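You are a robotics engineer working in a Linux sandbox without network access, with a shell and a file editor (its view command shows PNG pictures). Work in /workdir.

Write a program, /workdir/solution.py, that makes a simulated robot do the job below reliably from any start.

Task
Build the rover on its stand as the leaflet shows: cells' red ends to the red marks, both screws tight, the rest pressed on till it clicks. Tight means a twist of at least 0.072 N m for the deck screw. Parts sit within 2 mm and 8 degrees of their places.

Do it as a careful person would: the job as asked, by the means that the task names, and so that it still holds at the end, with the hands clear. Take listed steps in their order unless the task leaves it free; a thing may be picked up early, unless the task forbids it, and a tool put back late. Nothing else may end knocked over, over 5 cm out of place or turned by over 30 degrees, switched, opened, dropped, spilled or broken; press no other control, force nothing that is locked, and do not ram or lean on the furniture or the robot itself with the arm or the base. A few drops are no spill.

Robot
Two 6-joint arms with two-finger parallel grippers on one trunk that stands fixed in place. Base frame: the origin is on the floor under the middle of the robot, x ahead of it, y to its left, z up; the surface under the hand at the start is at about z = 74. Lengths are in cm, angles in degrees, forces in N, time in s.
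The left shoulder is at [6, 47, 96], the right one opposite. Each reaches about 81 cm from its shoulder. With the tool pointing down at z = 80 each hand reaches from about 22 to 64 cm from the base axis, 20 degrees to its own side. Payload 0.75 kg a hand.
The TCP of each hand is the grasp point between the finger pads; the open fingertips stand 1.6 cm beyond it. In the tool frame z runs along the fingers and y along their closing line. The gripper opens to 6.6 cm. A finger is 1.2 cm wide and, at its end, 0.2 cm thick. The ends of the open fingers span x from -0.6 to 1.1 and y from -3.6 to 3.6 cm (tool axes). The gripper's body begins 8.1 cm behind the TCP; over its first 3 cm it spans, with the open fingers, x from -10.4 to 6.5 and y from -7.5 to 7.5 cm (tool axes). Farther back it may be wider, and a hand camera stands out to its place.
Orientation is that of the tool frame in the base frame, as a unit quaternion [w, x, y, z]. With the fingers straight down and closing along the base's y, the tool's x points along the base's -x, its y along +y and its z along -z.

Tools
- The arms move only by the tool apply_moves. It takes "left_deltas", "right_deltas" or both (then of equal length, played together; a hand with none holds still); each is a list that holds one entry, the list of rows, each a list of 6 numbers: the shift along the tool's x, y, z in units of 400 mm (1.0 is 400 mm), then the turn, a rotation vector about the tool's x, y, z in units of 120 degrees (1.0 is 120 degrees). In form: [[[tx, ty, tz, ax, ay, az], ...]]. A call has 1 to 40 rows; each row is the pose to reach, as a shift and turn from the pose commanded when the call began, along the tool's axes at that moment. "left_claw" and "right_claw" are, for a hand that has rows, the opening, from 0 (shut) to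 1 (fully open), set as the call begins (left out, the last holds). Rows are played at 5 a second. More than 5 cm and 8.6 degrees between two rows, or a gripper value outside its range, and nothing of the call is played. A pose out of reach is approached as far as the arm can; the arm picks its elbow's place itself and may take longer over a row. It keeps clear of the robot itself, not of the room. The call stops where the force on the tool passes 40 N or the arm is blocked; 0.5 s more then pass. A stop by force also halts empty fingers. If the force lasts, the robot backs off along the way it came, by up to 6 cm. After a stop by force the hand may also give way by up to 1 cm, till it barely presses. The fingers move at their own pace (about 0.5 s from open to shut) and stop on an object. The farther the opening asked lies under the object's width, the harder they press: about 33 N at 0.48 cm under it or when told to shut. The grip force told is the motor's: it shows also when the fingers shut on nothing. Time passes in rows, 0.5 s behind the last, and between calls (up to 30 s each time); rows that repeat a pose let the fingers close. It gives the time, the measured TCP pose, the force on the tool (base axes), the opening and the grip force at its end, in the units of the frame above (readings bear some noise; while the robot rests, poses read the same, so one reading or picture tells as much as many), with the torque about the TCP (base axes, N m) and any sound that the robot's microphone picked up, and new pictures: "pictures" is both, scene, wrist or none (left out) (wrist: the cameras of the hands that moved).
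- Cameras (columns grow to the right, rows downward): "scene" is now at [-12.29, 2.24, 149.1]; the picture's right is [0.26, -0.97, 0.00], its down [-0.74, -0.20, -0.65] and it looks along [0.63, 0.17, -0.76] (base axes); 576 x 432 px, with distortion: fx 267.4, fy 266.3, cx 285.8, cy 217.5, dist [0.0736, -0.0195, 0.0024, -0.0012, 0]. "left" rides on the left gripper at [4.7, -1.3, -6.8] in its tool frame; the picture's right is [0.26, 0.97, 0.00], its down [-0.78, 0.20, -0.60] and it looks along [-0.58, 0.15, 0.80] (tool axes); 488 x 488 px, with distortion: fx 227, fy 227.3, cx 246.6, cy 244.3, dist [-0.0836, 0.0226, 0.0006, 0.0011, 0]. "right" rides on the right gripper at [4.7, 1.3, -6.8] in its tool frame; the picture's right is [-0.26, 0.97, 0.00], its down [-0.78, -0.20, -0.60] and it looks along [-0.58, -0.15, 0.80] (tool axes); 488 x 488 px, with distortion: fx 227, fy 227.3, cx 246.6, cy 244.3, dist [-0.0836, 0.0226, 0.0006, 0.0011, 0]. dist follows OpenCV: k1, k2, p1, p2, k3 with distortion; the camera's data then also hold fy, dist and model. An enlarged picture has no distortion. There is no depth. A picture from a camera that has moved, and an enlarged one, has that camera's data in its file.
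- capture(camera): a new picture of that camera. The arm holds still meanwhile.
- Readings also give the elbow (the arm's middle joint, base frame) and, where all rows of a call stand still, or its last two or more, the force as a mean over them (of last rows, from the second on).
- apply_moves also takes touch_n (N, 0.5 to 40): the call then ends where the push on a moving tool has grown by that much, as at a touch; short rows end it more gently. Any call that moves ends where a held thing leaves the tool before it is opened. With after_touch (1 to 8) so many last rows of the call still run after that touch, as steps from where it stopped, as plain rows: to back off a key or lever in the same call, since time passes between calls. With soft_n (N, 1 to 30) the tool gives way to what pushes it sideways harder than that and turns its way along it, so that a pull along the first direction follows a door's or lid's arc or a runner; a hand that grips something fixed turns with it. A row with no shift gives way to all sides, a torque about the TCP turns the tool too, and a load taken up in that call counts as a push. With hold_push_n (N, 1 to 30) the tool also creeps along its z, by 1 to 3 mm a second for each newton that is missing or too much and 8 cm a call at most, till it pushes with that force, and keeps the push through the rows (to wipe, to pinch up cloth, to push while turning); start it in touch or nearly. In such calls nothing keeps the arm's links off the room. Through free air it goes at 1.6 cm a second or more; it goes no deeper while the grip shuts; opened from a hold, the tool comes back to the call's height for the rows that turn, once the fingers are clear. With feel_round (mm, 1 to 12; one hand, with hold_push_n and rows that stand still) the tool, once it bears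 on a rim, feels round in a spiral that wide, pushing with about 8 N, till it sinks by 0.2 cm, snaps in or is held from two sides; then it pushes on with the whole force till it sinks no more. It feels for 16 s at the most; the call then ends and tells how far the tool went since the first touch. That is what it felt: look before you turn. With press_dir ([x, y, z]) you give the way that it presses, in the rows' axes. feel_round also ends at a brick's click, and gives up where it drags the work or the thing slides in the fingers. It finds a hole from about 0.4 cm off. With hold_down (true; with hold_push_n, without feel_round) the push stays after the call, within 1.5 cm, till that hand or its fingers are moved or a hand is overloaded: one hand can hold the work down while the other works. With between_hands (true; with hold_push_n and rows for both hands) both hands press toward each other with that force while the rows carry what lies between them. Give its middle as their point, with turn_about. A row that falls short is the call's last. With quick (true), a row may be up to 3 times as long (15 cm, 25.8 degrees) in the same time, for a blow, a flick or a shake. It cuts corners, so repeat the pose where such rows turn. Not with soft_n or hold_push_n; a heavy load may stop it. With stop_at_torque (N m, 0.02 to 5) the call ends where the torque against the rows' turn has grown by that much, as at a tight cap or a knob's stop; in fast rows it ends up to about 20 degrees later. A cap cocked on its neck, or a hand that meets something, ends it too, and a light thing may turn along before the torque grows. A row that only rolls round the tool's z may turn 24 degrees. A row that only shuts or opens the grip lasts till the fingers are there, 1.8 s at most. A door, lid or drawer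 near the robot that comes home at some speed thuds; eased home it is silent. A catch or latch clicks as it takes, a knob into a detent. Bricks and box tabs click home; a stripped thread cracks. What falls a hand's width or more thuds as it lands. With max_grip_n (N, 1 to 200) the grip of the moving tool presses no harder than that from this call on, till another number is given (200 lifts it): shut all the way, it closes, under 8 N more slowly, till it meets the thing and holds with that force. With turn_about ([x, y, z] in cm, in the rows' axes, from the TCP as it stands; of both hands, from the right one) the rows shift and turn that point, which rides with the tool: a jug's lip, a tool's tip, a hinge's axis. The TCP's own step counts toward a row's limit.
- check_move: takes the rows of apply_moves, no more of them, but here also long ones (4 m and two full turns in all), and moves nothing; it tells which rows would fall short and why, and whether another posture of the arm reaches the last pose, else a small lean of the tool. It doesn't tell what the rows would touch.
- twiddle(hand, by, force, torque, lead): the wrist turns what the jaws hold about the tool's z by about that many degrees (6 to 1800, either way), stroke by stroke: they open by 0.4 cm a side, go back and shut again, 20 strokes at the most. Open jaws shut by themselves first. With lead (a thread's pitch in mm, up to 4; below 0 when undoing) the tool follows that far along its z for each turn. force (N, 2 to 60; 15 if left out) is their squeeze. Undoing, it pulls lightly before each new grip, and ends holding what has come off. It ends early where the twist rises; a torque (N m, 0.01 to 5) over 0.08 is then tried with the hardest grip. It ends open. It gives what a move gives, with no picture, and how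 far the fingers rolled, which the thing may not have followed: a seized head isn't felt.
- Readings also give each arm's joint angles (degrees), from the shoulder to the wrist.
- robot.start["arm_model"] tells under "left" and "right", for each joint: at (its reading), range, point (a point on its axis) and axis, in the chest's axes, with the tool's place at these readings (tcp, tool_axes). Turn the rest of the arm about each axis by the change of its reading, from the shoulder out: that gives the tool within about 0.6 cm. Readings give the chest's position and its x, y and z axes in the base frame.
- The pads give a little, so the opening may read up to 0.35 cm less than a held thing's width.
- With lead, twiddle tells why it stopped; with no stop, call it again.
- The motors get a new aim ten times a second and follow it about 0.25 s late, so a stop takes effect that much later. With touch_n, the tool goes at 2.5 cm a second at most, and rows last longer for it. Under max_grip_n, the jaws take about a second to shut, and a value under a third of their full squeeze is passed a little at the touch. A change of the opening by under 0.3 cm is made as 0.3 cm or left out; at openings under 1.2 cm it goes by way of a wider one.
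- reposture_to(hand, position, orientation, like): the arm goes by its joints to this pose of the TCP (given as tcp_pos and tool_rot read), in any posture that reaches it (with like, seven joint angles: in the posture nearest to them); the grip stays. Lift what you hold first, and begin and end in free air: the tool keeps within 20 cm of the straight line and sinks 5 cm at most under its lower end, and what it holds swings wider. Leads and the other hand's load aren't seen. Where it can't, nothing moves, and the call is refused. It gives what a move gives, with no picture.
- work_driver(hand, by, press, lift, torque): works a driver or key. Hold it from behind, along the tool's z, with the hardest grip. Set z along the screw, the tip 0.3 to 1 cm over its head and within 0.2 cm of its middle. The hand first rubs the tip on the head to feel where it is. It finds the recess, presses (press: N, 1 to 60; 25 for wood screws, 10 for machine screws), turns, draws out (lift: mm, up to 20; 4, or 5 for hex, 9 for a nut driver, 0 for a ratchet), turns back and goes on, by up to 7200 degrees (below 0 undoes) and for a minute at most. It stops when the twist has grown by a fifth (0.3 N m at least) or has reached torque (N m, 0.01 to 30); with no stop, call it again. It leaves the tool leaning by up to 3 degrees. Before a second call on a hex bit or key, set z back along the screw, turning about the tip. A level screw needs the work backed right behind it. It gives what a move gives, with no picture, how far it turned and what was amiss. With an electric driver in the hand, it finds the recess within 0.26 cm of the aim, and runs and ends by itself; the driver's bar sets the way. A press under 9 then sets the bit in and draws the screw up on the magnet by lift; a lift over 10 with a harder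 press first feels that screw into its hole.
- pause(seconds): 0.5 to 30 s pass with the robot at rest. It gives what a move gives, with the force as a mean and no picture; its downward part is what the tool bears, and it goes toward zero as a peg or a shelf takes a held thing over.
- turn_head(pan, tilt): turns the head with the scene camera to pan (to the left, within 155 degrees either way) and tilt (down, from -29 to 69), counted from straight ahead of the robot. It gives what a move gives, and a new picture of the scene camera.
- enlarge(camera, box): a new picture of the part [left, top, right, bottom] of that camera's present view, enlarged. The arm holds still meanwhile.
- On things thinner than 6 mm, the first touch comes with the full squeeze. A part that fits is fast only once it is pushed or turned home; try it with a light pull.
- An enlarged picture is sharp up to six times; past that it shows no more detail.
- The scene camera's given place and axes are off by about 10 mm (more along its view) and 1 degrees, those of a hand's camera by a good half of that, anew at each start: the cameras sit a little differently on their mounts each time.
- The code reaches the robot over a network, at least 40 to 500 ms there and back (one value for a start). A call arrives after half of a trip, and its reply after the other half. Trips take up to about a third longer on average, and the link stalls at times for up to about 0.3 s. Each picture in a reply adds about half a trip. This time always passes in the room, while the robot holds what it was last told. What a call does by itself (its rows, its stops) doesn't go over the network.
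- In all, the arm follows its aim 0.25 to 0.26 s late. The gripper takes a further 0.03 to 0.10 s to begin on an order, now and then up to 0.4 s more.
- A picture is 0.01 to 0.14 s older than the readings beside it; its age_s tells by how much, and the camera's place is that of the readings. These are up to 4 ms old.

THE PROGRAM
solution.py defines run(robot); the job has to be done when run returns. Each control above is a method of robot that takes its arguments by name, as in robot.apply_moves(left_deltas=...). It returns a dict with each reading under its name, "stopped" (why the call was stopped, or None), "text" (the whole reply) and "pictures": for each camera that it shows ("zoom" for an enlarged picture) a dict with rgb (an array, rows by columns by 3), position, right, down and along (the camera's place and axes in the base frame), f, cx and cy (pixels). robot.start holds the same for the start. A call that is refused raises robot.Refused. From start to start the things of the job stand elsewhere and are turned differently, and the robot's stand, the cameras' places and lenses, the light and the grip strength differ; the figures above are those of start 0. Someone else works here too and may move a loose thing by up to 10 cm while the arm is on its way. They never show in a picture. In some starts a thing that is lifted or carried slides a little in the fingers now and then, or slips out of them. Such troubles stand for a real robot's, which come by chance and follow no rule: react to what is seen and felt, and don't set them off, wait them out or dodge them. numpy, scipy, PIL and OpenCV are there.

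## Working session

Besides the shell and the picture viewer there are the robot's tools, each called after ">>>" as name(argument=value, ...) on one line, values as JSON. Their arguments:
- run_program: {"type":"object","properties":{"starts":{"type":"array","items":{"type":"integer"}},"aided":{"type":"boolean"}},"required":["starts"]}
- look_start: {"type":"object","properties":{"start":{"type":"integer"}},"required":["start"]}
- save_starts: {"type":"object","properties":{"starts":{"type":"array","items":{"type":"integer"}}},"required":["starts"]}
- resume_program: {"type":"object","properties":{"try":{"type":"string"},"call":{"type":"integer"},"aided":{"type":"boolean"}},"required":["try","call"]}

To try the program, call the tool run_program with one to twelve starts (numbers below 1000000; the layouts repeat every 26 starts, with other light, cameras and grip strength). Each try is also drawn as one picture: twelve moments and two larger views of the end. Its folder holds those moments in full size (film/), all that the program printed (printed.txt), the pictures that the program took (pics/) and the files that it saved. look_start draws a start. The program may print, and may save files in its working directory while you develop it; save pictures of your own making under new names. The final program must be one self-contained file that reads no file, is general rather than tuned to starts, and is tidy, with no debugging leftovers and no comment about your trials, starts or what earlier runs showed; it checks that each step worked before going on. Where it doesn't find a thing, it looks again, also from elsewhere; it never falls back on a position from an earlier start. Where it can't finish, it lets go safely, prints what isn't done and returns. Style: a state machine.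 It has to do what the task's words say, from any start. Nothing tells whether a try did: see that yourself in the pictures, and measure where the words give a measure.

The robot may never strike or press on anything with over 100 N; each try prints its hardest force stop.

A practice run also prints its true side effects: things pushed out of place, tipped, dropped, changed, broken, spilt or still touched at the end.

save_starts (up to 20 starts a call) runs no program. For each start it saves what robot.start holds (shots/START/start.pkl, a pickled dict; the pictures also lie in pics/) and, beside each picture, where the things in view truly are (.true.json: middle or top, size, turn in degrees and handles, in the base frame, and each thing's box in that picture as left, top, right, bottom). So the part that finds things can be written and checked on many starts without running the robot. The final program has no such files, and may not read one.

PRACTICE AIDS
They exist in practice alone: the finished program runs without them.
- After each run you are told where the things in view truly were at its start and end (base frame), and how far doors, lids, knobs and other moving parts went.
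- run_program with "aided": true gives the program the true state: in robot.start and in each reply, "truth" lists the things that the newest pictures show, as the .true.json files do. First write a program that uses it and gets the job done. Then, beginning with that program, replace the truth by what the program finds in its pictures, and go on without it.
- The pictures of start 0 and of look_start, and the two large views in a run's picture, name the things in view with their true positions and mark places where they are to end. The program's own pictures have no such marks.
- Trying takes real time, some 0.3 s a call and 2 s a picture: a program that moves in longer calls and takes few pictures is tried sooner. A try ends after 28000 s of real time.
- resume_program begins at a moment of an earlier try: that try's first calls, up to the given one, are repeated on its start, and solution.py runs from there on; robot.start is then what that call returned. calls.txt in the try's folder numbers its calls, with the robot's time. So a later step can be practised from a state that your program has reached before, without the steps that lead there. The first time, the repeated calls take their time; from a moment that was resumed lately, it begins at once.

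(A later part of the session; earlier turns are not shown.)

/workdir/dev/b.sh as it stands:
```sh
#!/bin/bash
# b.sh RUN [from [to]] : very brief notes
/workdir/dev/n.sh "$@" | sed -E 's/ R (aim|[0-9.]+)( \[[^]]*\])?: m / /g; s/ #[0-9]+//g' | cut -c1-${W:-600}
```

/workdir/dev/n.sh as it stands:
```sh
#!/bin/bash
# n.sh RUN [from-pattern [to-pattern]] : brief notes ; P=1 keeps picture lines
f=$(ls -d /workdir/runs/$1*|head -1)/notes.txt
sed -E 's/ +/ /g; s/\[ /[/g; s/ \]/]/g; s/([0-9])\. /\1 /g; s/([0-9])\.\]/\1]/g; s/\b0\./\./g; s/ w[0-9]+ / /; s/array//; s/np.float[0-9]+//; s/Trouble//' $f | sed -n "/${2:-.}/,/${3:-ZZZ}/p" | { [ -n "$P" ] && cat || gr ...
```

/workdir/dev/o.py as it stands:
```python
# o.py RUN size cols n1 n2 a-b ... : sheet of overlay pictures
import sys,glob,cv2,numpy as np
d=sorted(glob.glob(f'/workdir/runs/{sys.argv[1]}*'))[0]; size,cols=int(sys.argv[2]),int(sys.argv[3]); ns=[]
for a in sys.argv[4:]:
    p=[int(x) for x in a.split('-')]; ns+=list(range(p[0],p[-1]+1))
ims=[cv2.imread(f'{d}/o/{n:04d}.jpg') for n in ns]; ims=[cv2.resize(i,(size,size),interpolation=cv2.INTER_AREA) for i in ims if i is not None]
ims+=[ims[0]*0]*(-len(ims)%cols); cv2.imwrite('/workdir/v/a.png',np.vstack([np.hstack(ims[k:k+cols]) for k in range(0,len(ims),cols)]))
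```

View /workdir/runs/041_start0/film.png

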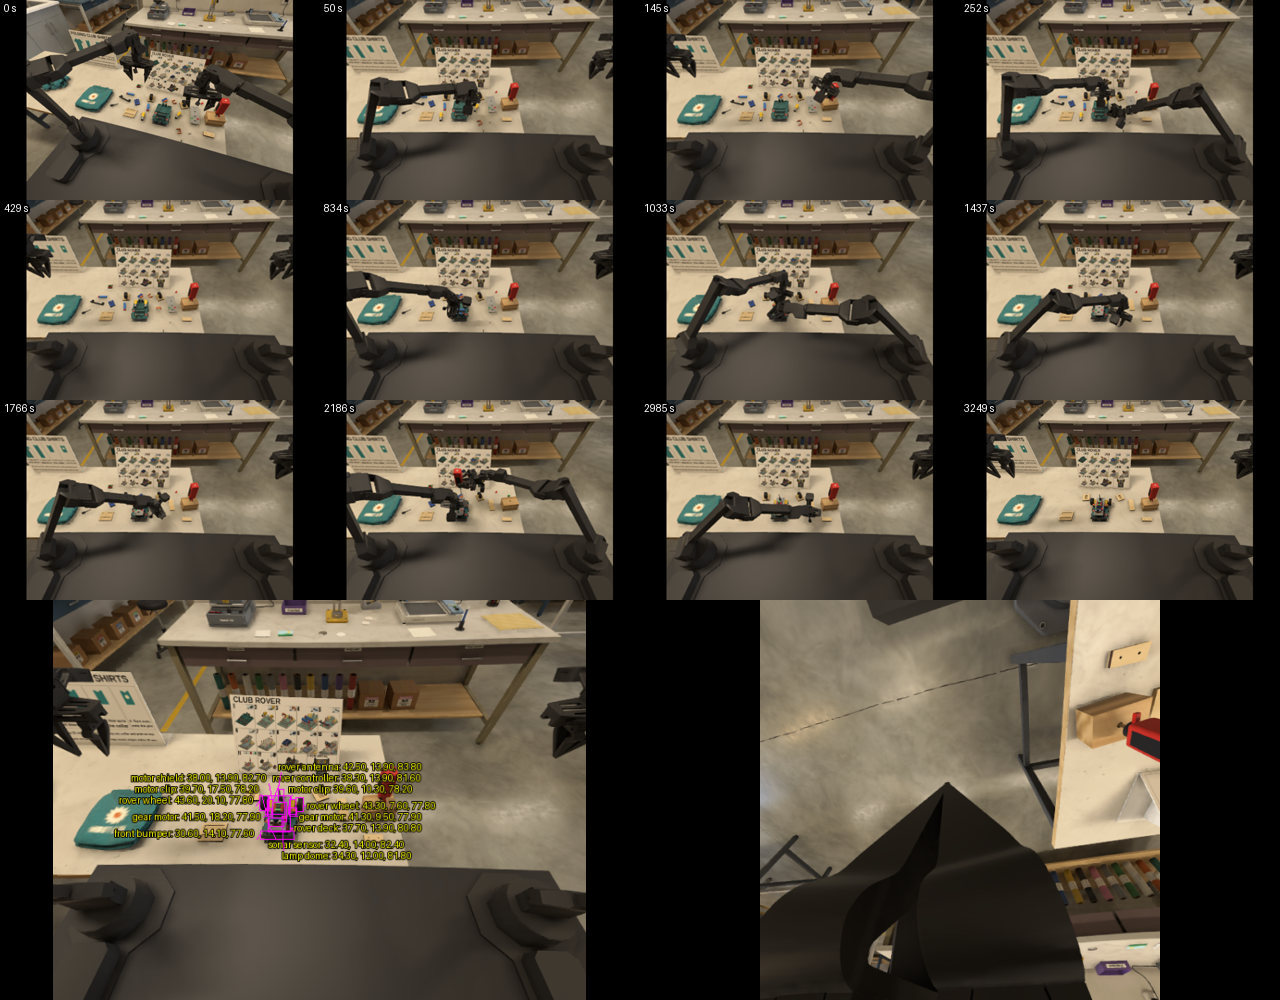

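```bash
cd /workdir && W=1100 dev/b.sh 041_start3 | tail -n +8
```

```text
pick t642 clip left cost 7.1 clip tilt 40>50 w3.4 at [58 24 75];insert t687 clip; hold 11 [4.02 -2.7 .32] 40; [3 2 264] .1; [-6 -3 184] .2; [3 5 106] .4; [-1 2 8] .2; [0 6 6] .5; > 258 heard: snap; [2 1 -7] .2 snap; check True ((.89), ([-0 , .04, .02, 1.15, .03, -.01]));CK265;
pick t757 cell left cost 5.4 cell tilt 31>30 w1.85 at [38 14 75];insert t790 cell; [2 1 82] .2; [3 -28 -26] .2; check False ((.87), ([-.07, -.03, -.09, -5.64, -.58, .22]));CK290;
pick t815 cell left cost 8.5 direct False cell tilt 12>12 w1.85 at [67 28 75];CK305;
pick t857 cell right cost 3.5 cell tilt 8>0 w1.85 at [34 3 75];insert t896 cell; [0 6 62] .3; [6 -18 -29] .4; check False ((.92), ([.04, -.08, -.15, .29, 1 , -.13]));CK333;
pick t921 bumper left cost 9.1 bumper tilt 10>10 w2.28 at [57 15 75];insert t967 bumper; hold 18 [4.24 -1.14 .04] 14; [8 -2 139] .4; [-2 1 56] .2; [3 -1 2] .4; [2 0 -7] .4; [-2 -1 -10] .3; [-3 -1 -11] .3; [-10 3 -25] 1.0; [-12 5 -23] .7; [-18 6 -44] 1.2; check False ((.64), ([-.02, .3 , .37, 16.86, -.28, -.15])); !! ('the bumper is not in its place');CK385;
pick t1053 bumper right cost 9.3 bumper tilt 13>10 w2.28 at [43 -7 78];insert t1086 bumper; hold 18 [-4.35 -.8 0] 14; [-2 2 117] .5; [4 -4 51] .1; [6 -2 9] .1; [6 -1 3] .3; [8 -1 -3] .3; [10 1 -5] .2; [21 3 -20] .2; [23 3 -21] .4; check False ((.61), ([-.09, -.04, .4 , 4.96, -7.54, -0])); !! ('the bumper is not in its place');CK433;
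pick t1167 bumper right cost 16.6 bumper tilt 35>10 w2.28 at [42 -7 78]; !! ("the grip on the bumper is .43 cm wide, which doesn't fit"); > 446 reposture_to stopped (right hand): the held thing left the tool; the commanded pose is now the measured one;CK448;
pick t1210 bumper right cost 15.7 bumper tilt 29>0 w0.625 at [43 -7 77]; !! ("the grip on the bumper is .0 cm wide, which doesn't fit");CK460;
pick t1247 bumper left cost 9.6 bumper tilt 16>20 w2.28 at [43 -7 78];insert t1285 bumper; !! ('the rover sits askew on its stand');reseat t1290 bumper; drag [.11 -.03 -.13] [1 -.04 0] [4.27 -1.73 .38]; drag [.47 -.04 -.21] [1 -.04 0] [4.27 -1.73 .38];insert t1332 bumper; hold 18 [4.28 -1.28 .1] 14; [1 -2 129] .3; [-3 -3 63] .4; [3 1 6] .1; [0 2 -2] .3; [0 3 -4] .4; [-1 5 -6] .4; [-4 4 -28] .9; [-4 2 -26] .4; [-8 3 -42] .7; check False ((.86), ([.02, .01, .09, -.05, .41, -.19]));
poke t1400 bumper; hold 15 [-4.2 -1.26 .12] 28; P 8 [-1 2 -4] ; P 13 [0 2 -4] ; P 16 [-1 3 -4] ; P 16 [2 3 -4] ; P 20 [2 5 -4] ; P 20 [6 10 -4] ; P 24 [7 10 -5] ; > 563 stopped in row 2 (right hand): the force on the tool passed its limit at 41 N (the readings are from after the stop); the c; !! ('the right arm was stopped: stopped in row 2 (right hand): the force on the tool passed its limit at 41 N (the readings are f; !! ('the left arm did not get where it was sent');CK571;
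pick t1507 bumper left cost 9.6 bumper tilt 9>10 w2.28 at [43 -8 78]; !! ("the grip on the bumper is .74 cm wide, which doesn't fit");CK584;
pick t1545 bumper right cost 11.9 bumper tilt 29>10 w0.625 at [42 -7 79];insert t1592 bumper; hold 15 [-4.11 .01 .33] 50; [-4 -1 122] .3; [4 -8 36] .1; [-5 3 20] .3; check False ((.91), ([.01, -.03, .07, -1.62, -.17, .19]));
poke t1624 bumper; hold 15 [-4.2 -1.26 .12] 28; P 8 [4 -8 -10] ; P 13 [5 -7 -11] ; P 16 [5 -5 -11] ; P 16 [9 -3 -17] ; P 20 [9 -4 -19] ; P 20 [10 -2 -18] ; P 24 [11 -2 -18] ; P 24 [12 -2 -20] ; P 27 [13 -1 -21] ; > 643 stopped in row 2 (right hand): the force on the tool passed its limit at 46 N (the readings are from after the stop); the c; !! ('the right arm was stopped: stopped in row 2 (right hand): the force on the tool passed its limit at 46 N (the readings are f;CK646;
pick t1692 bumper right cost 10.7 bumper tilt 42>40 w2.28 at [43 -8 78];insert t1716 bumper; !! ('the rover sits askew on its stand');CK667;finish t1745 bumper;
```

```bash
cd /workdir && cat src/c_shapes.py
```

```text
# ---------------------------------------------------------------- the kit
# The rover's frame: x to the right, y to its rear, z up from the chassis plate's top.
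# Each part's frame is parallel to it when the part is fitted (the left motor, wheel and cell are turned).

TABLE_TOP, PLATE_HEIGHT, DECK_TOP = 74.0, 2.8, 4.0
BORNE = np.array([(0, -1, 4.5), (0, 1, 1.3), (1, 0, 5.4), (-1, 0, 5.4)])  # the edges within which the stand bears the chassis
SCREW_HOLES, SCREW_RISE = ((-1.8, -6.2), (1.1, 6.7)), 0.47  # how far a screw stands out before it is driven


def peg(radius, zs, colour, at):
    return lathe([(radius, zs[0]), (radius, zs[1] - 0.12), (radius - 0.1, zs[1])], colour, at, 12)


def chassis_solids():
    side = frame((3.6, 3.975), 0.957, 3.165, 0.305, 0.745, "teal") + peg(0.295, (0, 0.9), "teal", (4.2, -6.4))
    for x, y in itertools.product((2.17, 5.03), (1.42, 2.98)):
        side += box((x - 0.165, x + 0.165), (y - 0.1, y + 0.1), (0, 0.58), "teal")
    out = prism(rounded(5.39, 7.49, 0.15) + [0, 0.29], (-0.3, 0), "teal") + mirrored(side, 0)
    for sign, y in ((-1, -1.0), (1, -4.1)):
        out += frame((0, y), 3.343, 0.946, 0.256, 0.795, "black")
        out += box((sign * 3.7, sign * 5.2), (y - 0.7, y + 0.7), (0, 0.01), "red")
    for x, y in SCREW_HOLES:
        out += mirrored(box((x - 0.545, x + 0.545), (y - 0.545, y + 0.545), (0, 3.2), "teal"), 0)
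        out += spot(0.422, 3.2, "yellow", (x, y)) + spot(0.228, 3.203, "black", (x, y))
        out += peg(0.25, (3.2, 4.0), "teal", (-x, y))
    return out


def motor_solids():
    def can(radius, flat, ys, colour):
        a = np.linspace(-1, 1, 7) * np.arcsin(flat / radius)
        return solid([(radius * np.sin(k), y, s * radius * np.cos(k)) for y in ys for k in a for s in (1, -1)], colour, 30)

    return (box((-0.935, 0.935), (-0.635, 3.08), (-1.125, 1.125), "yellow", 0.155)
            + can(1.12, 0.91, (-2.74, -0.635), "shiny") + can(1.02, 0.75, (-3.08, -2.74), "black")
            + moved(shift(0, 1.975, 0) @ TO_X, peg(0.27, (0.935, 2.32), "table", (0, 0))))


def clip_solids():
    leg = solid([(x, s * y, z) for x in (1.29, 1.7) for s in (1, -1) for y, z in ((0.5, 0), (0.6, 0.2), (0.6, 2.28))],
                "orange")
    return box((-1.7, 1.7), (-0.6, 0.6), (2.28, 2.7), "orange", 0.08) + mirrored(leg, 0)


def cell_solids():
    def drum(z0, z1, colour):
        return lathe([(0.805, z0), (0.925, z0 + 0.12), (0.925, z1 - 0.12), (0.805, z1)], colour)

    return moved(TO_X, drum(-3.24, 2.48, "sky") + drum(2.48, 3.24, "red") + spot(0.4, 3.26, "shiny"))


def bumper_solids():
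    block = box((3.5, 4.9), (-1.1, 0.7), (0, 1.25), "black", 0.04) + spot(0.32, 1.25, "black", (4.2, 0))
    return box((-5.37, 5.37), (-1.585, -0.96), (0, 1.6), "black", 0.15) + mirrored(block, 0)


def deck_solids():
    out = prism(rounded(2.895, 7.3, 0.42) + [0, 0.3], (-0.8, 0), "grey") + peg(0.25, (0, 0.8), "grey", (0, 5.08))
    for hole in SCREW_HOLES:
        out += mirrored(spot(0.262, 0, "black", hole), 0)
    for x, colour in ((2.0, "red"), (-2.0, "green")):
        out += spot(0.795, 0, colour, (x, -3.1)) + peg(0.24, (0, 0.7), "grey", (x, -3.1))
    for half, y, top in ((0.59, 2.9, 0.6), (0.59, -1.1, 0.6), (0.79, -4.9, 0.7)):
        out += box((-half, half), (y - 0.15, y + 0.15), (0, top), "grey", 0.05)
    return out


def screw_solids(colour):
    return (lathe([(0.45, 0), (0.45, 0.28), (0.42, 0.365), (0.36, 0.42)], colour, sides=16)
            + lathe([(0.16, -1.29), (0.245, -1.19), (0.245, 0)], colour, sides=12))


def controller_solids():
    return (box((-1.9, 1.9), (-2.8, 2.8), (0, 1.0), "black") + box((-1.87, 1.87), (-2.77, 2.77), (1.0, 1.04), "navy")
            + box((-0.47, 0.47), (2.08, 2.85), (1.04, 1.42), "shiny")
            + box((-0.51, 0.51), (-0.6, 0.42), (1.04, 1.17), "black"))


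def shield_solids():
    return (mirrored(box((1.155, 1.7), (-1.71, 1.71), (0, 0.85), "black"), 0)
            + box((-1.7, 1.7), (-1.76, 1.76), (0.85, 0.97), "red")
            + mirrored(box((-1.0, 1.0), (1.0, 1.71), (0.97, 1.7), "green", 0.07), 1)
            + box((-0.7, 0.7), (-0.7, 0.7), (0.97, 1.8), "black", 0.07))


def sonar_solids():
    eye = moved(shift(1.31, 0, 2.12) @ TO_Y, rod(0.8, (-0.82, -0.02), "shiny"))
    return (box((-1.39, 1.39), (-0.59, 0.59), (0, 1.05), "orange") + box((-0.85, 0.85), (-0.2, 0.2), (-0.003, 0), "black")
            + box((-2.25, 2.25), (-0.02, 0.29), (1.05, 3.12), "navy") + mirrored(eye, 0))


def dome_solids(colour):
    return lathe([(0.65, 0), (0.65, 1.48), (0.51, 2.0)], colour)


def antenna_solids():
    return (lathe([(0.785, 0), (0.785, 1.6), (0.287, 2.215)], "black")
            + lathe([(0.287, 2.215), (0.216, 5.8), (0.09, 6.0)], "black", sides=12))


def wheel_solids():
    tyre = lathe([(2.43, 0), (2.6, 0.17), (2.6, 1.69), (2.43, 1.86)], "black", sides=40)
    return moved(TO_X, tyre + rod(0.605, (-0.52, 0), "yellow") + spot(0.28, -0.52, "black")
                 + rod(1.79, (1.86, 1.88), "yellow", sides=32) + spot(0.49, 1.88, "grey"))


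def bit_solids():
    """The end of the electric driver's shaft, from the tip."""
    return (lathe([(0.08, 0), (0.25, 0.55), (0.3, 0.97), (0.3, 2.44)], "shiny", sides=12)
            + rod(0.335, (2.44, 4.0), "shiny", sides=16))


def handle_solids():
    body = solid([(x, y, 16.59 + side * (4.745 + 0.617 * np.cos(a))) for a in (0.05, 0.5, 1.0, 1.57) for side in (1, -1)
                  for x, y in rounded(*[1.477 + 0.617 * np.sin(a)] * 2, 0.617 * np.sin(a))], "red", 60)
    return (rod(0.335, (4.0, 8.64), "shiny", sides=16) + lathe([(0.69, 8.64), (1.44, 9.45), (1.44, 11.23)], "black")
            + body + mirrored(box((2.0, 2.104), (-1.294, 1.294), (12.62, 19.0), "black"), 0)
            + box((-0.43, 0.43), (-3.08, 0), (9.84, 10.73), "red", 0.1)
            + box((-0.43, 0.43), (0, 2.08), (9.84, 10.73), "green", 0.1))


def stand_solids():
    """The stand's foot and the posts that fence the chassis in."""
    def post(xs, ys):
        return box(xs, ys, (-2.5, 0), "steel")

    return (box((-4.93, 4.93), (-8.07, 8.77), (-2.8, -2.5), "steel") + post((-1, 1), (-7.68, -7.28)) + post((-1, 1), (7.9, 8.3))
            + mirrored(post((5.45, 5.85), (-4.5, -2.9)) + post((5.45, 5.85), (-0.3, 1.3)), 0))


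def leaflet_solids():
    """The board with the leaflet's grid and its darkest pictures, from the middle of its front edge."""
    def printed(outline, colour):
        return prism(outline, (0, 0.02), colour)

    out = box((-21, 21), (0, 29.7), (-0.5, 0), "table") + box((-21, 21), (-0.3, 0), (-0.5, 0), "black")
    for y in (0.8, 9.5, 18.1, 26.8):
        out += box((-20, 20), (y - 0.04, y + 0.04), (0, 0.02), "table")
    for x in (-20, -12, -4, 4, 12, 20):
        out += box((x - 0.04, x + 0.04), (9.5 if x > 0 else 0.8, 26.8), (0, 0.02), "table")
    out += printed([(-19.7, 20.9), (-16, 23.5), (-12.4, 21.2), (-15.7, 19)], "teal")
    out += printed([(5.7, 22.4), (7.1, 23.8), (10.2, 22.6), (9, 20.8)], "sky")
    return moved(shift(0, 0, 0.3) @ spin(60.5, 0, 0), out) + box((-21, 21), (1, 15), (0, 0.4), "table")


def finger_solids(opening):
    """The fingers in the frame of their tips: first their ends, then their roots."""
    def section(back, grow=0.0):
        return [(x, opening / 2 + y, -back) for x in (-0.5 - 0.365 * back - grow, 0.5 + 0.195 * back + grow)
                for y in (0.103 * back, 0.143 + 0.448 * back + grow)]

    root = solid(section(4.0, 0.05) + section(7.0, 0.2) + [(x, y, -9.7) for x, y, _ in section(5.5)], "black")
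    return mirrored(solid(section(0) + section(4.2), "black", 30), 1), mirrored(root, 1)


SOLIDS = {"chassis": chassis_solids(), "motor": motor_solids(), "clip": clip_solids(), "cell": cell_solids(),
          "bumper": bumper_solids(), "deck": deck_solids(),
          "screw": screw_solids("glitter"),
          "plain screw": screw_solids("shiny") + spot(0.36, 0.42, "table") + spot(0.29, 0.423, "steel"),
          "controller": controller_solids(), "shield": shield_solids(), "sonar": sonar_solids(),
          "red dome": dome_solids("red"), "green dome": dome_solids("green"), "antenna": antenna_solids(),
          "wheel": wheel_solids(), "bit": bit_solids(), "handle": handle_solids(), "driver": bit_solids() + handle_solids(),
          "stand": stand_solids(), "leaflet": leaflet_solids(),
          "holder": box((-5.28, 5.28), (-3.5, 3.5), (0, 7.07), "wood") + spot(0.5, 7.07, "black"),
          "platform": box((-30, 14.5), (-75, 75), (74, 84), "black"), "turret": rod(7, (-12, -1), "black")}
IN_HOLDER = shift(0, 0, 0.7)
SOLIDS["driver in holder"] = SOLIDS["holder"] + moved(IN_HOLDER, SOLIDS["driver"])
SHAPES = {name: Shape(solids) for name, solids in SOLIDS.items()}


def resting(kind, down, raised=0.0):
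    """The pose of a part that lies on the face nearest to a direction, with its centre over the origin."""
    shape = SHAPES[kind]
    faces = ConvexHull(shape.points).equations
    face = faces[(faces[:, :3] @ unit(down)).argmax()]
    t = pose(Rotation.align_vectors([-EZ], [face[:3]])[0].as_matrix())
    return shift(*-apply(t, shape.centre)[:2], raised - face[3]) @ t


# For each kind of part: the colour to look for, and how it can lie. First come the ways in which the kit is laid out.
LOOKS = {"motor": ("yellow", [-EZ, EZ], [-EX]), "clip": ("orange", [EY], [-EZ, EZ, EX]), "cell": ("sky", [-EZ], []),
         "bumper": ("black", [-EZ], [(0, 0.2, 1), -EY, EY]), "deck": ("grey", [-EZ], []),
         "screw": ("glitter", [(0, 1, -0.2)], [EZ, -EZ]), "controller": ("navy", [-EZ], [EZ, EX, -EX]),
         "shield": ("green", [-EZ], [EZ, EX]), "sonar": ("navy", [(0, -1, -0.08)], [-EZ, (0, 1, 0.15)]),
         "red dome": ("red", [EY], [-EZ]), "green dome": ("green", [EY], [-EZ]), "antenna": ("black", [EY], [-EZ]),
         "wheel": ("black", [-EZ], [EX, (-1, 0, -0.25)])}
TABLE_RESTS = {kind: [(resting(kind, down), 0.0 if k < len(usual) else 0.5) for k, down in enumerate(usual + rare)]
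               for kind, (_, usual, rare) in LOOKS.items()}
PROPPED = {"wheel": [resting("wheel", -EZ, 0.4)], "deck": [resting("deck", -EZ, 1.2)]}
USUAL_RESTS = {kind: [t for t, risk in rests if not risk] + PROPPED.get(kind, []) for kind, rests in TABLE_RESTS.items()}
RESTS = {kind: USUAL_RESTS[kind] + [t for t, risk in rests if risk] for kind, rests in TABLE_RESTS.items()}
RESTS["holder"], RESTS["driver"], PROPPED["driver"] = [np.eye(4)], [IN_HOLDER], [IN_HOLDER]
ROUND = {"cell": EX, "wheel": EX, "screw": EZ, "antenna": EZ, "red dome": EZ, "green dome": EZ}  # about these axes
KIT = {"deck": 1, "wheel": 2, "motor": 2, "cell": 2, "controller": 1, "sonar": 1, "shield": 1, "clip": 2, "red dome": 1,
       "green dome": 1, "bumper": 1, "antenna": 1, "screw": 2}


def laid(kind, t):
    """The pose nearest to a given one in which a part rests on the table."""
    middle = SHAPES[kind].centre
    x, y, z = apply(t, middle)
    rest = min(RESTS[kind], key=lambda r: angle_between(r[2, :3], t[2, :3]) + abs(apply(r, middle)[2] + TABLE_TOP - z))
    m = t[:3, :3] @ rest[:3, :3].T
    return shift(x, y, TABLE_TOP) @ spin(0, 0, np.degrees(np.arctan2(m[1, 0] - m[0, 1], m[0, 0] + m[1, 1]))) @ rest
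```

```bash
cd /workdir && P=1 dev/n.sh 041_start3 'pick t921' 'pick t1167' | cut -c1-2500
```

```text
pick t921 bumper left cost 9.1 bumper tilt 10>10 w2.28 at [57 15 75]; #107 bumper .86 sh0.78 [.27 .01 -.09 -4.84 -.61 -.16] n1 r0.8 .1s; #108 bumper .79 sh0.67 [.01 .01 -.08 -6.31 -1.08 -.07] n1 r0.8 .1s; #109 bumper .91 sh0.49 [-.02 .02 -.01 .97 -.44 .58] n7 r1.3 .2s; #110 bumper .79 sh0.50 [0 -.11 -.01 5.39 -1.47 -1.36] n7 r1.3 .2s;insert t967 bumper; #111 built .80 sh0.35 [.05 .05 -.01 -.03 -.16 .14] n7 r0.8 .4s; hold 18 [4.24 -1.14 .04] 14; #112 built .72 sh0.72 [.05 -.01 -.01 -0 -.06 -.12] n7 r0.7 .5s; #113 built .74 sh0.12 [.01 -.11 -.03 -.08 -.08 -.06] n7 r0.7 .4s; R aim [0 0 0]: m [8 -2 139] .4 #113; R .5: m [-2 1 56] .2 #113; R 0: m [3 -1 2] .4 #113; R 8: m [2 0 -7] .4 #113; R 13: m [-2 -1 -10] .3 #113; R 16: m [-3 -1 -11] .3 #113; R 16: m [-10 3 -25] 1.0 #113; R 20: m [-12 5 -23] .7 #113; R 20: m [-18 6 -44] 1.2 #113; #114 built .59 sh0.24 [-.01 .01 -.02 0 -.24 -1.05] n7 r0.7 .4s; #115 built .59 sh0.24 [-.01 .01 -.02 .06 -.32 -1.04] n25 r0.7 1.1s; #116 bumper .64 sh0.62 [.08 .02 .21 -.56 -16.86 -.15] n1 r0.7 .1s; check False ((.64), ([-.02, .3 , .37, 16.86, -.28, -.15])); !! ('the bumper is not in its place');CK385; #117 bumper .77 sh1.00 [.03 -.01 .1 -.61 -8.85 -.17] n1 r2.5 .1s;
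pick t1053 bumper right cost 9.3 bumper tilt 13>10 w2.28 at [43 -7 78]; #118 bumper .75 sh0.71 [-.07 -.3 .02 14.6 -4 -2.91] n1 r0.8 .1s; #119 bumper .79 sh0.75 [.08 .41 .09 -14.67 -1.38 1.28] n1 r0.8 .1s; #120 bumper .62 sh0.63 [-.06 -.12 -.35 .48 9.79 1.26] n7 r1.3 .2s; #121 bumper .69 sh0.57 [-.05 -.08 -.09 2.08 10.8 1.31] n25 r1.3 .6s; #122 bumper .81 sh0.58 [-.03 -.05 -.03 1.28 3.64 -.14] n7 r1.3 .2s;insert t1086 bumper; #123 built .72 sh0.56 [-.03 .01 .02 .2 -.14 -.01] n7 r0.7 .4s; hold 18 [-4.35 -.8 0] 14; #124 built .78 sh0.67 [.04 .06 -.01 .11 -.07 .89] n7 r0.8 .5s; #125 built .78 sh0.26 [0 .07 .04 .27 .05 .07] n7 r0.7 .3s; R aim [0 0 0]: m [-2 2 117] .5 #125; R .5: m [4 -4 51] .1 #125; R 0: m [6 -2 9] .1 #125; R 8: m [6 -1 3] .3 #125; R 13: m [8 -1 -3] .3 #125; R 16: m [10 1 -5] .2 #125; R 16: m [21 3 -20] .2 #125; R 20: m [23 3 -21] .4 #125; #126 built .75 sh0.29 [-.02 -.05 -.03 .15 .02 .78] n7 r0.7 .3s; #127 bumper .61 sh0.77 [-.11 .2 .35 -7.62 -4.84 -0] n1 r0.7 .1s; check False ((.61), ([-.09, -.04, .4 , 4.96, -7.54, -0])); !! ('the bumper is not in its place');CK433; #128 bumper .60 sh0.98 [-.65 .3 .61 -6.9 35.71 -3.79] n1 r2.5 .1s;
pick t1167 bumper right cost 16.6 bumper tilt 35>10 w2.28 at [42 -7 78];
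```

```bash
cd /workdir && python3 dev/o.py 041_start3 420 4 110-117 && ls runs/041_start3/ | head -20; ls runs/041_start3/film | head -20
```

```text
calls.txt
ck_1050.6.pkl
ck_1164.0.pkl
ck_1207.1.pkl
ck_1244.0.pkl
ck_1504.7.pkl
ck_1542.5.pkl
ck_1689.7.pkl
ck_1744.8.pkl
ck_185.9.pkl
ck_208.2.pkl
ck_283.0.pkl
ck_368.1.pkl
ck_391.6.pkl
ck_528.0.pkl
ck_641.6.pkl
ck_756.6.pkl
ck_814.7.pkl
ck_857.1.pkl
ck_921.4.pkl
00_0s.png
01_44s.png
02_95s.png
03_152s.png
04_244s.png
05_390s.png
06_584s.png
07_921s.png
08_1083s.png
09_1265s.png
10_1564s.png
11_1755s.png
```

View /workdir/v/a.png

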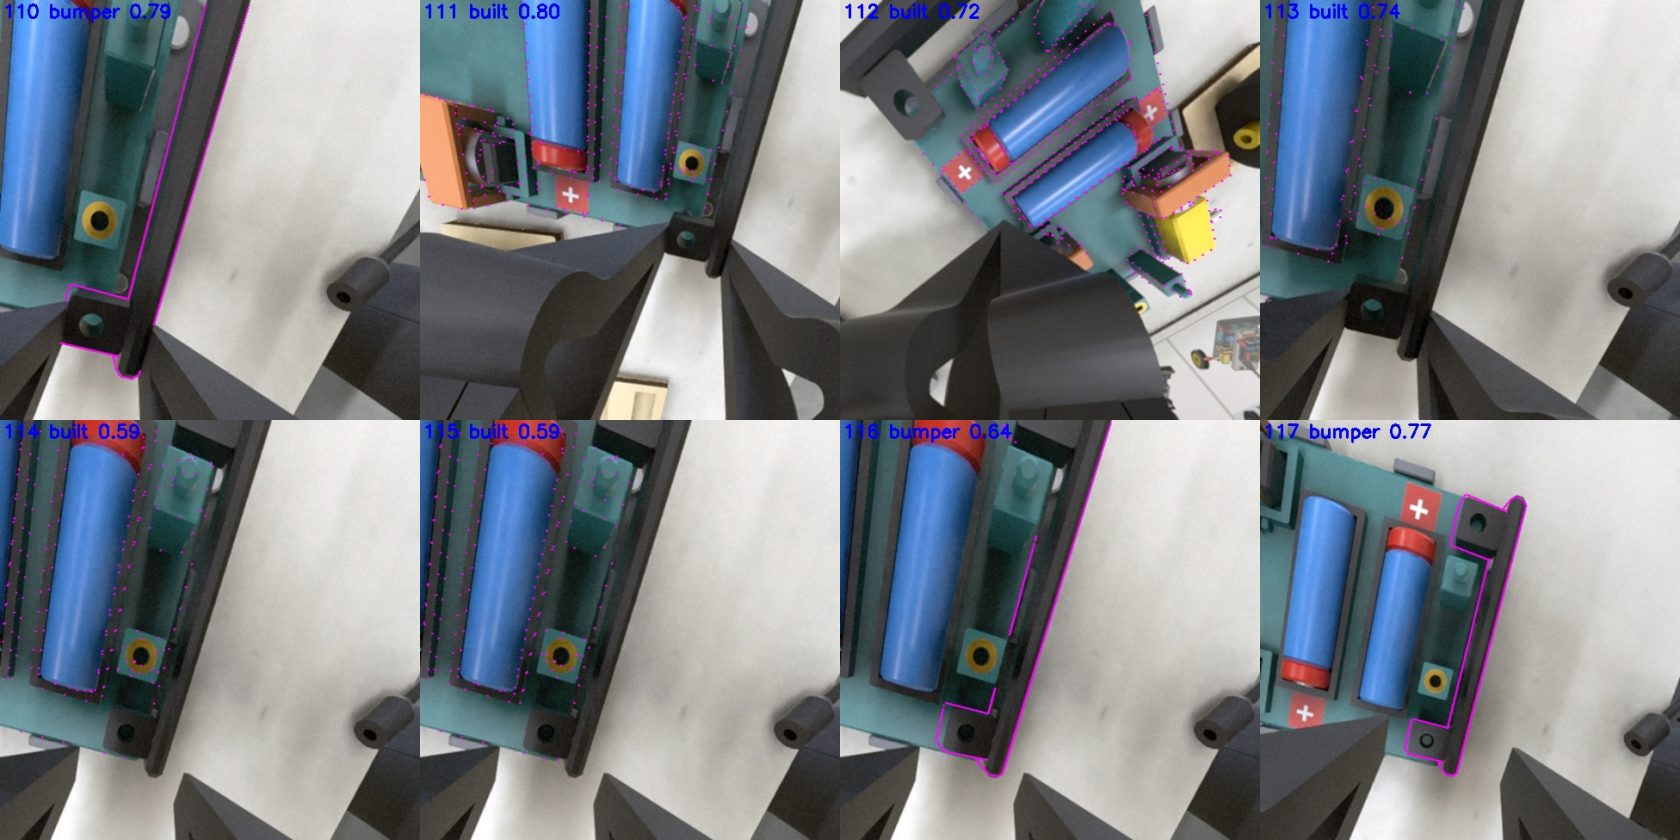

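```bash
cd /workdir && for r in 038_start0 038_start1 038_start3 041_start0 041_start1 041_start2; do echo "== $r"; W=900 dev/b.sh $r | grep 'bumper' | sed -E 's/; > [0-9]+ heard: / /g'; done | cut -c1-800
```

```text
== 038_start0
pick t738 bumper left cost 6.1 bumper tilt 0>0 w0.625 at [44 45 75];insert t764 bumper; hold 18 [3.97 -.87 .32] 40; [-2 5 121] .2; [15 7 78] .5; [4 -6 126] .5; [5 3 75] .1; [-3 -1 124] .3; [-2 1 61] .3; [5 0 10] .3; [3 1 8] .3; [1 1 7] .3; [1 0 6] .2 snap; [-1 -2 -7] 2.9 snap; check True ((.89), ([0 , .02, .02, .54, -.18, .12]));CK377;
== 038_start1
pick t968 bumper left cost 11.6 direct False bumper tilt 20>20 w0.625 at [59 13 75];CK530;
pick t1013 bumper right cost 6.5 bumper tilt 10>10 w0.625 at [35 3 75];insert t1040 bumper; hold 18 [-4.03 -.86 .38] 50; [1 -3 120] .1; [-1 1 57] .2; [-4 5 51] .3; [-2 4 127] .2; [-21 15 115] .7; [-6 -6 134] .3; [-3 0 61] .3; [-5 5 37] .6; [9 2 127] .4; [-2 -1 62] .5; [-6 -2 34] .4; [-6 0 34] .6; [-6 0 33] .7; [-7 2 31] .8; [-8 5 25] 1.1; [-6 6 26] 1.0; [-10 12 22] 1.0; [-9 13 23] .9; [-8 11 23] 1.0; [-7 11 23] .9; > 606 stopped in row 2 (right hand): the force on the tool passed its limit at 45 N (the readings are from after the stop); the c; !! ('the right arm was stopped: stopped in row 2 (right hand): the force on the tool passed its limit at 45 N (the readings are f; !! ('the left arm did not get where it was sent'); !! Refused('it found no way there; nothing moved'); !! Refused('it f
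== 038_start3
pick t743 bumper left cost 8.4 bumper tilt 10>10 w0.625 at [57 15 75];insert t792 bumper; hold 18 [4.35 -.8 0] 28; [7 8 138] .3; [4 2 57] .1; [1 4 38] .6; [-11 -16 91] .4; [-3 0 41] .4; [-3 -1 36] .5; [3 9 110] .3; [3 3 44] .1; [25 14 80] .8; [-13 -6 119] .3; [16 19 94] .9; [1 -15 149] .2; [35 13 96] .9; [24 24 231] .8; [5 2 55] .5; [6 4 52] .6; [14 12 211] .4; [5 1 58] .4; [10 3 54] .3; [-2 -6 103] .2; [9 6 63] .3; [10 6 61] .6; [-16 -1 123] .5; [2 1 70] .2; [7 4 64] .6; [7 -5 127] .1; [22 6 93] .6; [-6 7 126] .2; [6 12 81] .3; [14 -3 128] .1; [25 1 91] .3; [-12 19 113] .4; [5 8 85] .6; [0 -3 109] .3; [5 -2 74] .4; [9 2 73] .4; [25 -10 125] .1; [34 -6 85] .7; [-10 1 111] .1; [7 27 96] .7; !! ('the bumper does not go into its place');CK503;
pick t1162 bumper right cost 7.5 bumper tilt 10>10 w0.625 at [35 1 75];insert t1196 bumper; hold 18 [-4.03 -.74 .38] 50; [-4 1 124] .2; [-10 8 86] .5; [2 -1 125] .1; [3 1 70] .3; [-1 4 11] .2; [-3 5 7] .3; [-2 6 6] .4; [0 8 5] .4 snap; [2 10 -3] 3.5 snap; check True ((.71), ([-.01, -.55, -.01, 1.74, -.49, -.24]));CK548;
== 041_start0
pick t745 bumper left cost 7.4 bumper tilt 10>10 w0.625 at [44 45 75];insert t768 bumper; hold 18 [4.35 -.8 0] 50; [7 -4 127] .2; [11 9 65] .6; [11 8 12] .4; [10 9 8] .5; [14 8 -5] .6; [14 8 -6] .6; [16 5 -16] .9; [16 6 -17] .9 snap; [16 11 -27] 3.5 snap; check True ((.71), ([-.01, -.26, -.02, -3.65, .28, -.01]));CK356;
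== 041_start1
pick t755 bumper left cost 13.0 direct False bumper tilt 20>20 w0.625 at [59 14 75];CK355;
pick t807 bumper right cost 7.8 bumper tilt 10>10 w0.625 at [35 6 75];insert t841 bumper; hold 18 [-4.03 -.86 .38] 50; [-8 -3 131] .3; [-1 3 70] .2; [-1 5 25] .2; [-1 5 20] .3; [-1 -1 121] .1; [5 1 62] .3; [1 5 28] .3; R stir0.07: m [-2 6 29] .1; R stir0.13: m [-4 3 23] .1; [-4 6 22] .2; [-4 0 132] .2; [3 -1 60] .3; [-3 3 27] .1; R stir0.07: m [-4 3 27] .2; R stir0.13: m [-3 0 14] .2; [-1 3 14] .2; [-2 4 13] .2; [-1 6 13] .3 snap; [-4 8 0] 3.1 snap; check True ((.89), ([0 , .01, -.09, .19, .67, -.02]));CK425;
== 041_start2
pick t900 bumper left cost 7.5 bumper tilt 0>0 w0.625 at [51 42 75];insert t928 bumper; hold 18 [3.97 -.86 .32] 40; [6 19 153] .3; [11 13 91] .4; R stir0.07: m [-8 0 66] .4; [-1 6 71] .2; [2 5 49] .6; R stir0.13: m [2 3 49] .5; R stir0.19: m [-2 0 48] .8; [-6 -1 108] .2; [27 16 91] .4; R stir0.07: m [-3 1 68] .2; [1 3 60] .1; [5 3 53] .1; R stir0.13: m [5 2 50] .7; R stir0.19: m [6 4 46] .5; [-5 13 107] .3; [27 19 89] .7; R stir0.07: m [-2 -2 65] .2; [2 -2 59] .1; [7 2 53] .3; R stir0.13: m [4 2 53] .5; R stir0.19: m [3 0 53] .5; [12 -1 127] .2; [6 5 72] .1; [9 3 69] .2; R stir0.07: m [6 -1 53] .5; [8 1 52] .6; R stir0.13: m [6 0 50] .5; R stir0.19: m [8 1 49] .4; [-18 -4 127] .5; [-7 -14 86] .3; R stir0.07: m [1 -3 69] .4; [1 -4 72] .3; [6 2 62] .4; R stir0.13: m [1 -4 68] .2; R stir0.19:
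pick t1261 bumper left cost 9.2 bumper tilt 10>10 w2.28 at [53 42 75];insert t1291 bumper; hold 18 [4.35 -.8 0] 14; [-1 -3 129] .1; [-3 -7 50] .3; [4 1 3] .1; [-2 0 -10] .4; [-3 2 -12] .4; [-4 1 -13] .5; [-5 3 -30] .8; [-7 3 -30] .6; [-8 1 -38] 1.0; [-7 3 -36] .7; [-9 1 -40] 1.1; check False ((.74), ([.05, .22, .44, 10.83, .91, -.1])); !! ('the bumper is not in its place');CK613;
pick t1366 bumper right cost 10.2 bumper tilt 16>10 w2.28 at [40 4 78];insert t1402 bumper; hold 18 [-4.35 -.8 0] 0; [14 -15 97] .5; [4 5 56] .1; [4 4 -5] .1; [6 6 -12] .4; [9 8 -16] .3; [9 9 -16] .2; [23 9 -19] .5; [24 9 -19] .4; [34 13 -20] .7; [34 14 -21] .7; [39 14 -30] 1.3; [37 13 -30] 1.4; > 670 stopped in row 2 (right hand): the force on the tool passed its limit at 40 N (the readings are from after the stop); the c; !! ('the right arm was stopped: stopped in row 2 (right hand): the force on the tool passed its limit at 40 N (the readings are f; !! ('the left arm did not get where it was sent');CK684;
pick t1489 bumper left cost 9.4 bumper tilt 10>10 w2.28 at [33 1 75];insert t1517 bumper; hold 18 [3.97 -.86 .32] 40; [16 -8 134] .3; [19 1 95] .4; R stir0.07: m [-9 0 68] .2; [-5 4 63] .3; [-7 2 17] .3; [-9 3 1] .2; [-10 4 -2] .3; [-11 5 -5] .4; [-16 5 -25] .7; [-16 7 -26] .6; [-23 8 -41] 1.2; [-24 7 -40] .9; [-25 9 -43] 1.2; check False ((.7), ([-.13, -.12, .21, -3.94, 1.05, .26]));
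poke t1591 bumper; hold 13 [4.3 -.15 .22] 60; P 8 [16 8 -12] ; P 13 [17 10 -14] ; P 16 [15 8 -13] ; P 16 [18 10 -13] ; P 20 [19 11 -17] ; P 20 [19 12 -16] ; P 24 [19 12 -16] ; P 24 [16 12 -17] ; hold 15 [3.97 -.73 .32] 40; P 8 [16 6 -8] ; P 13 [16 7 -9] ; P 16 [15 8 -10] ; P 16 [13 12 -10] ; P 20 [10 13 -13] ; P 20 [9 15 -11] ; P 24 [9 16 -12] ; P 24 [6 21 -13] ;CK820;
```

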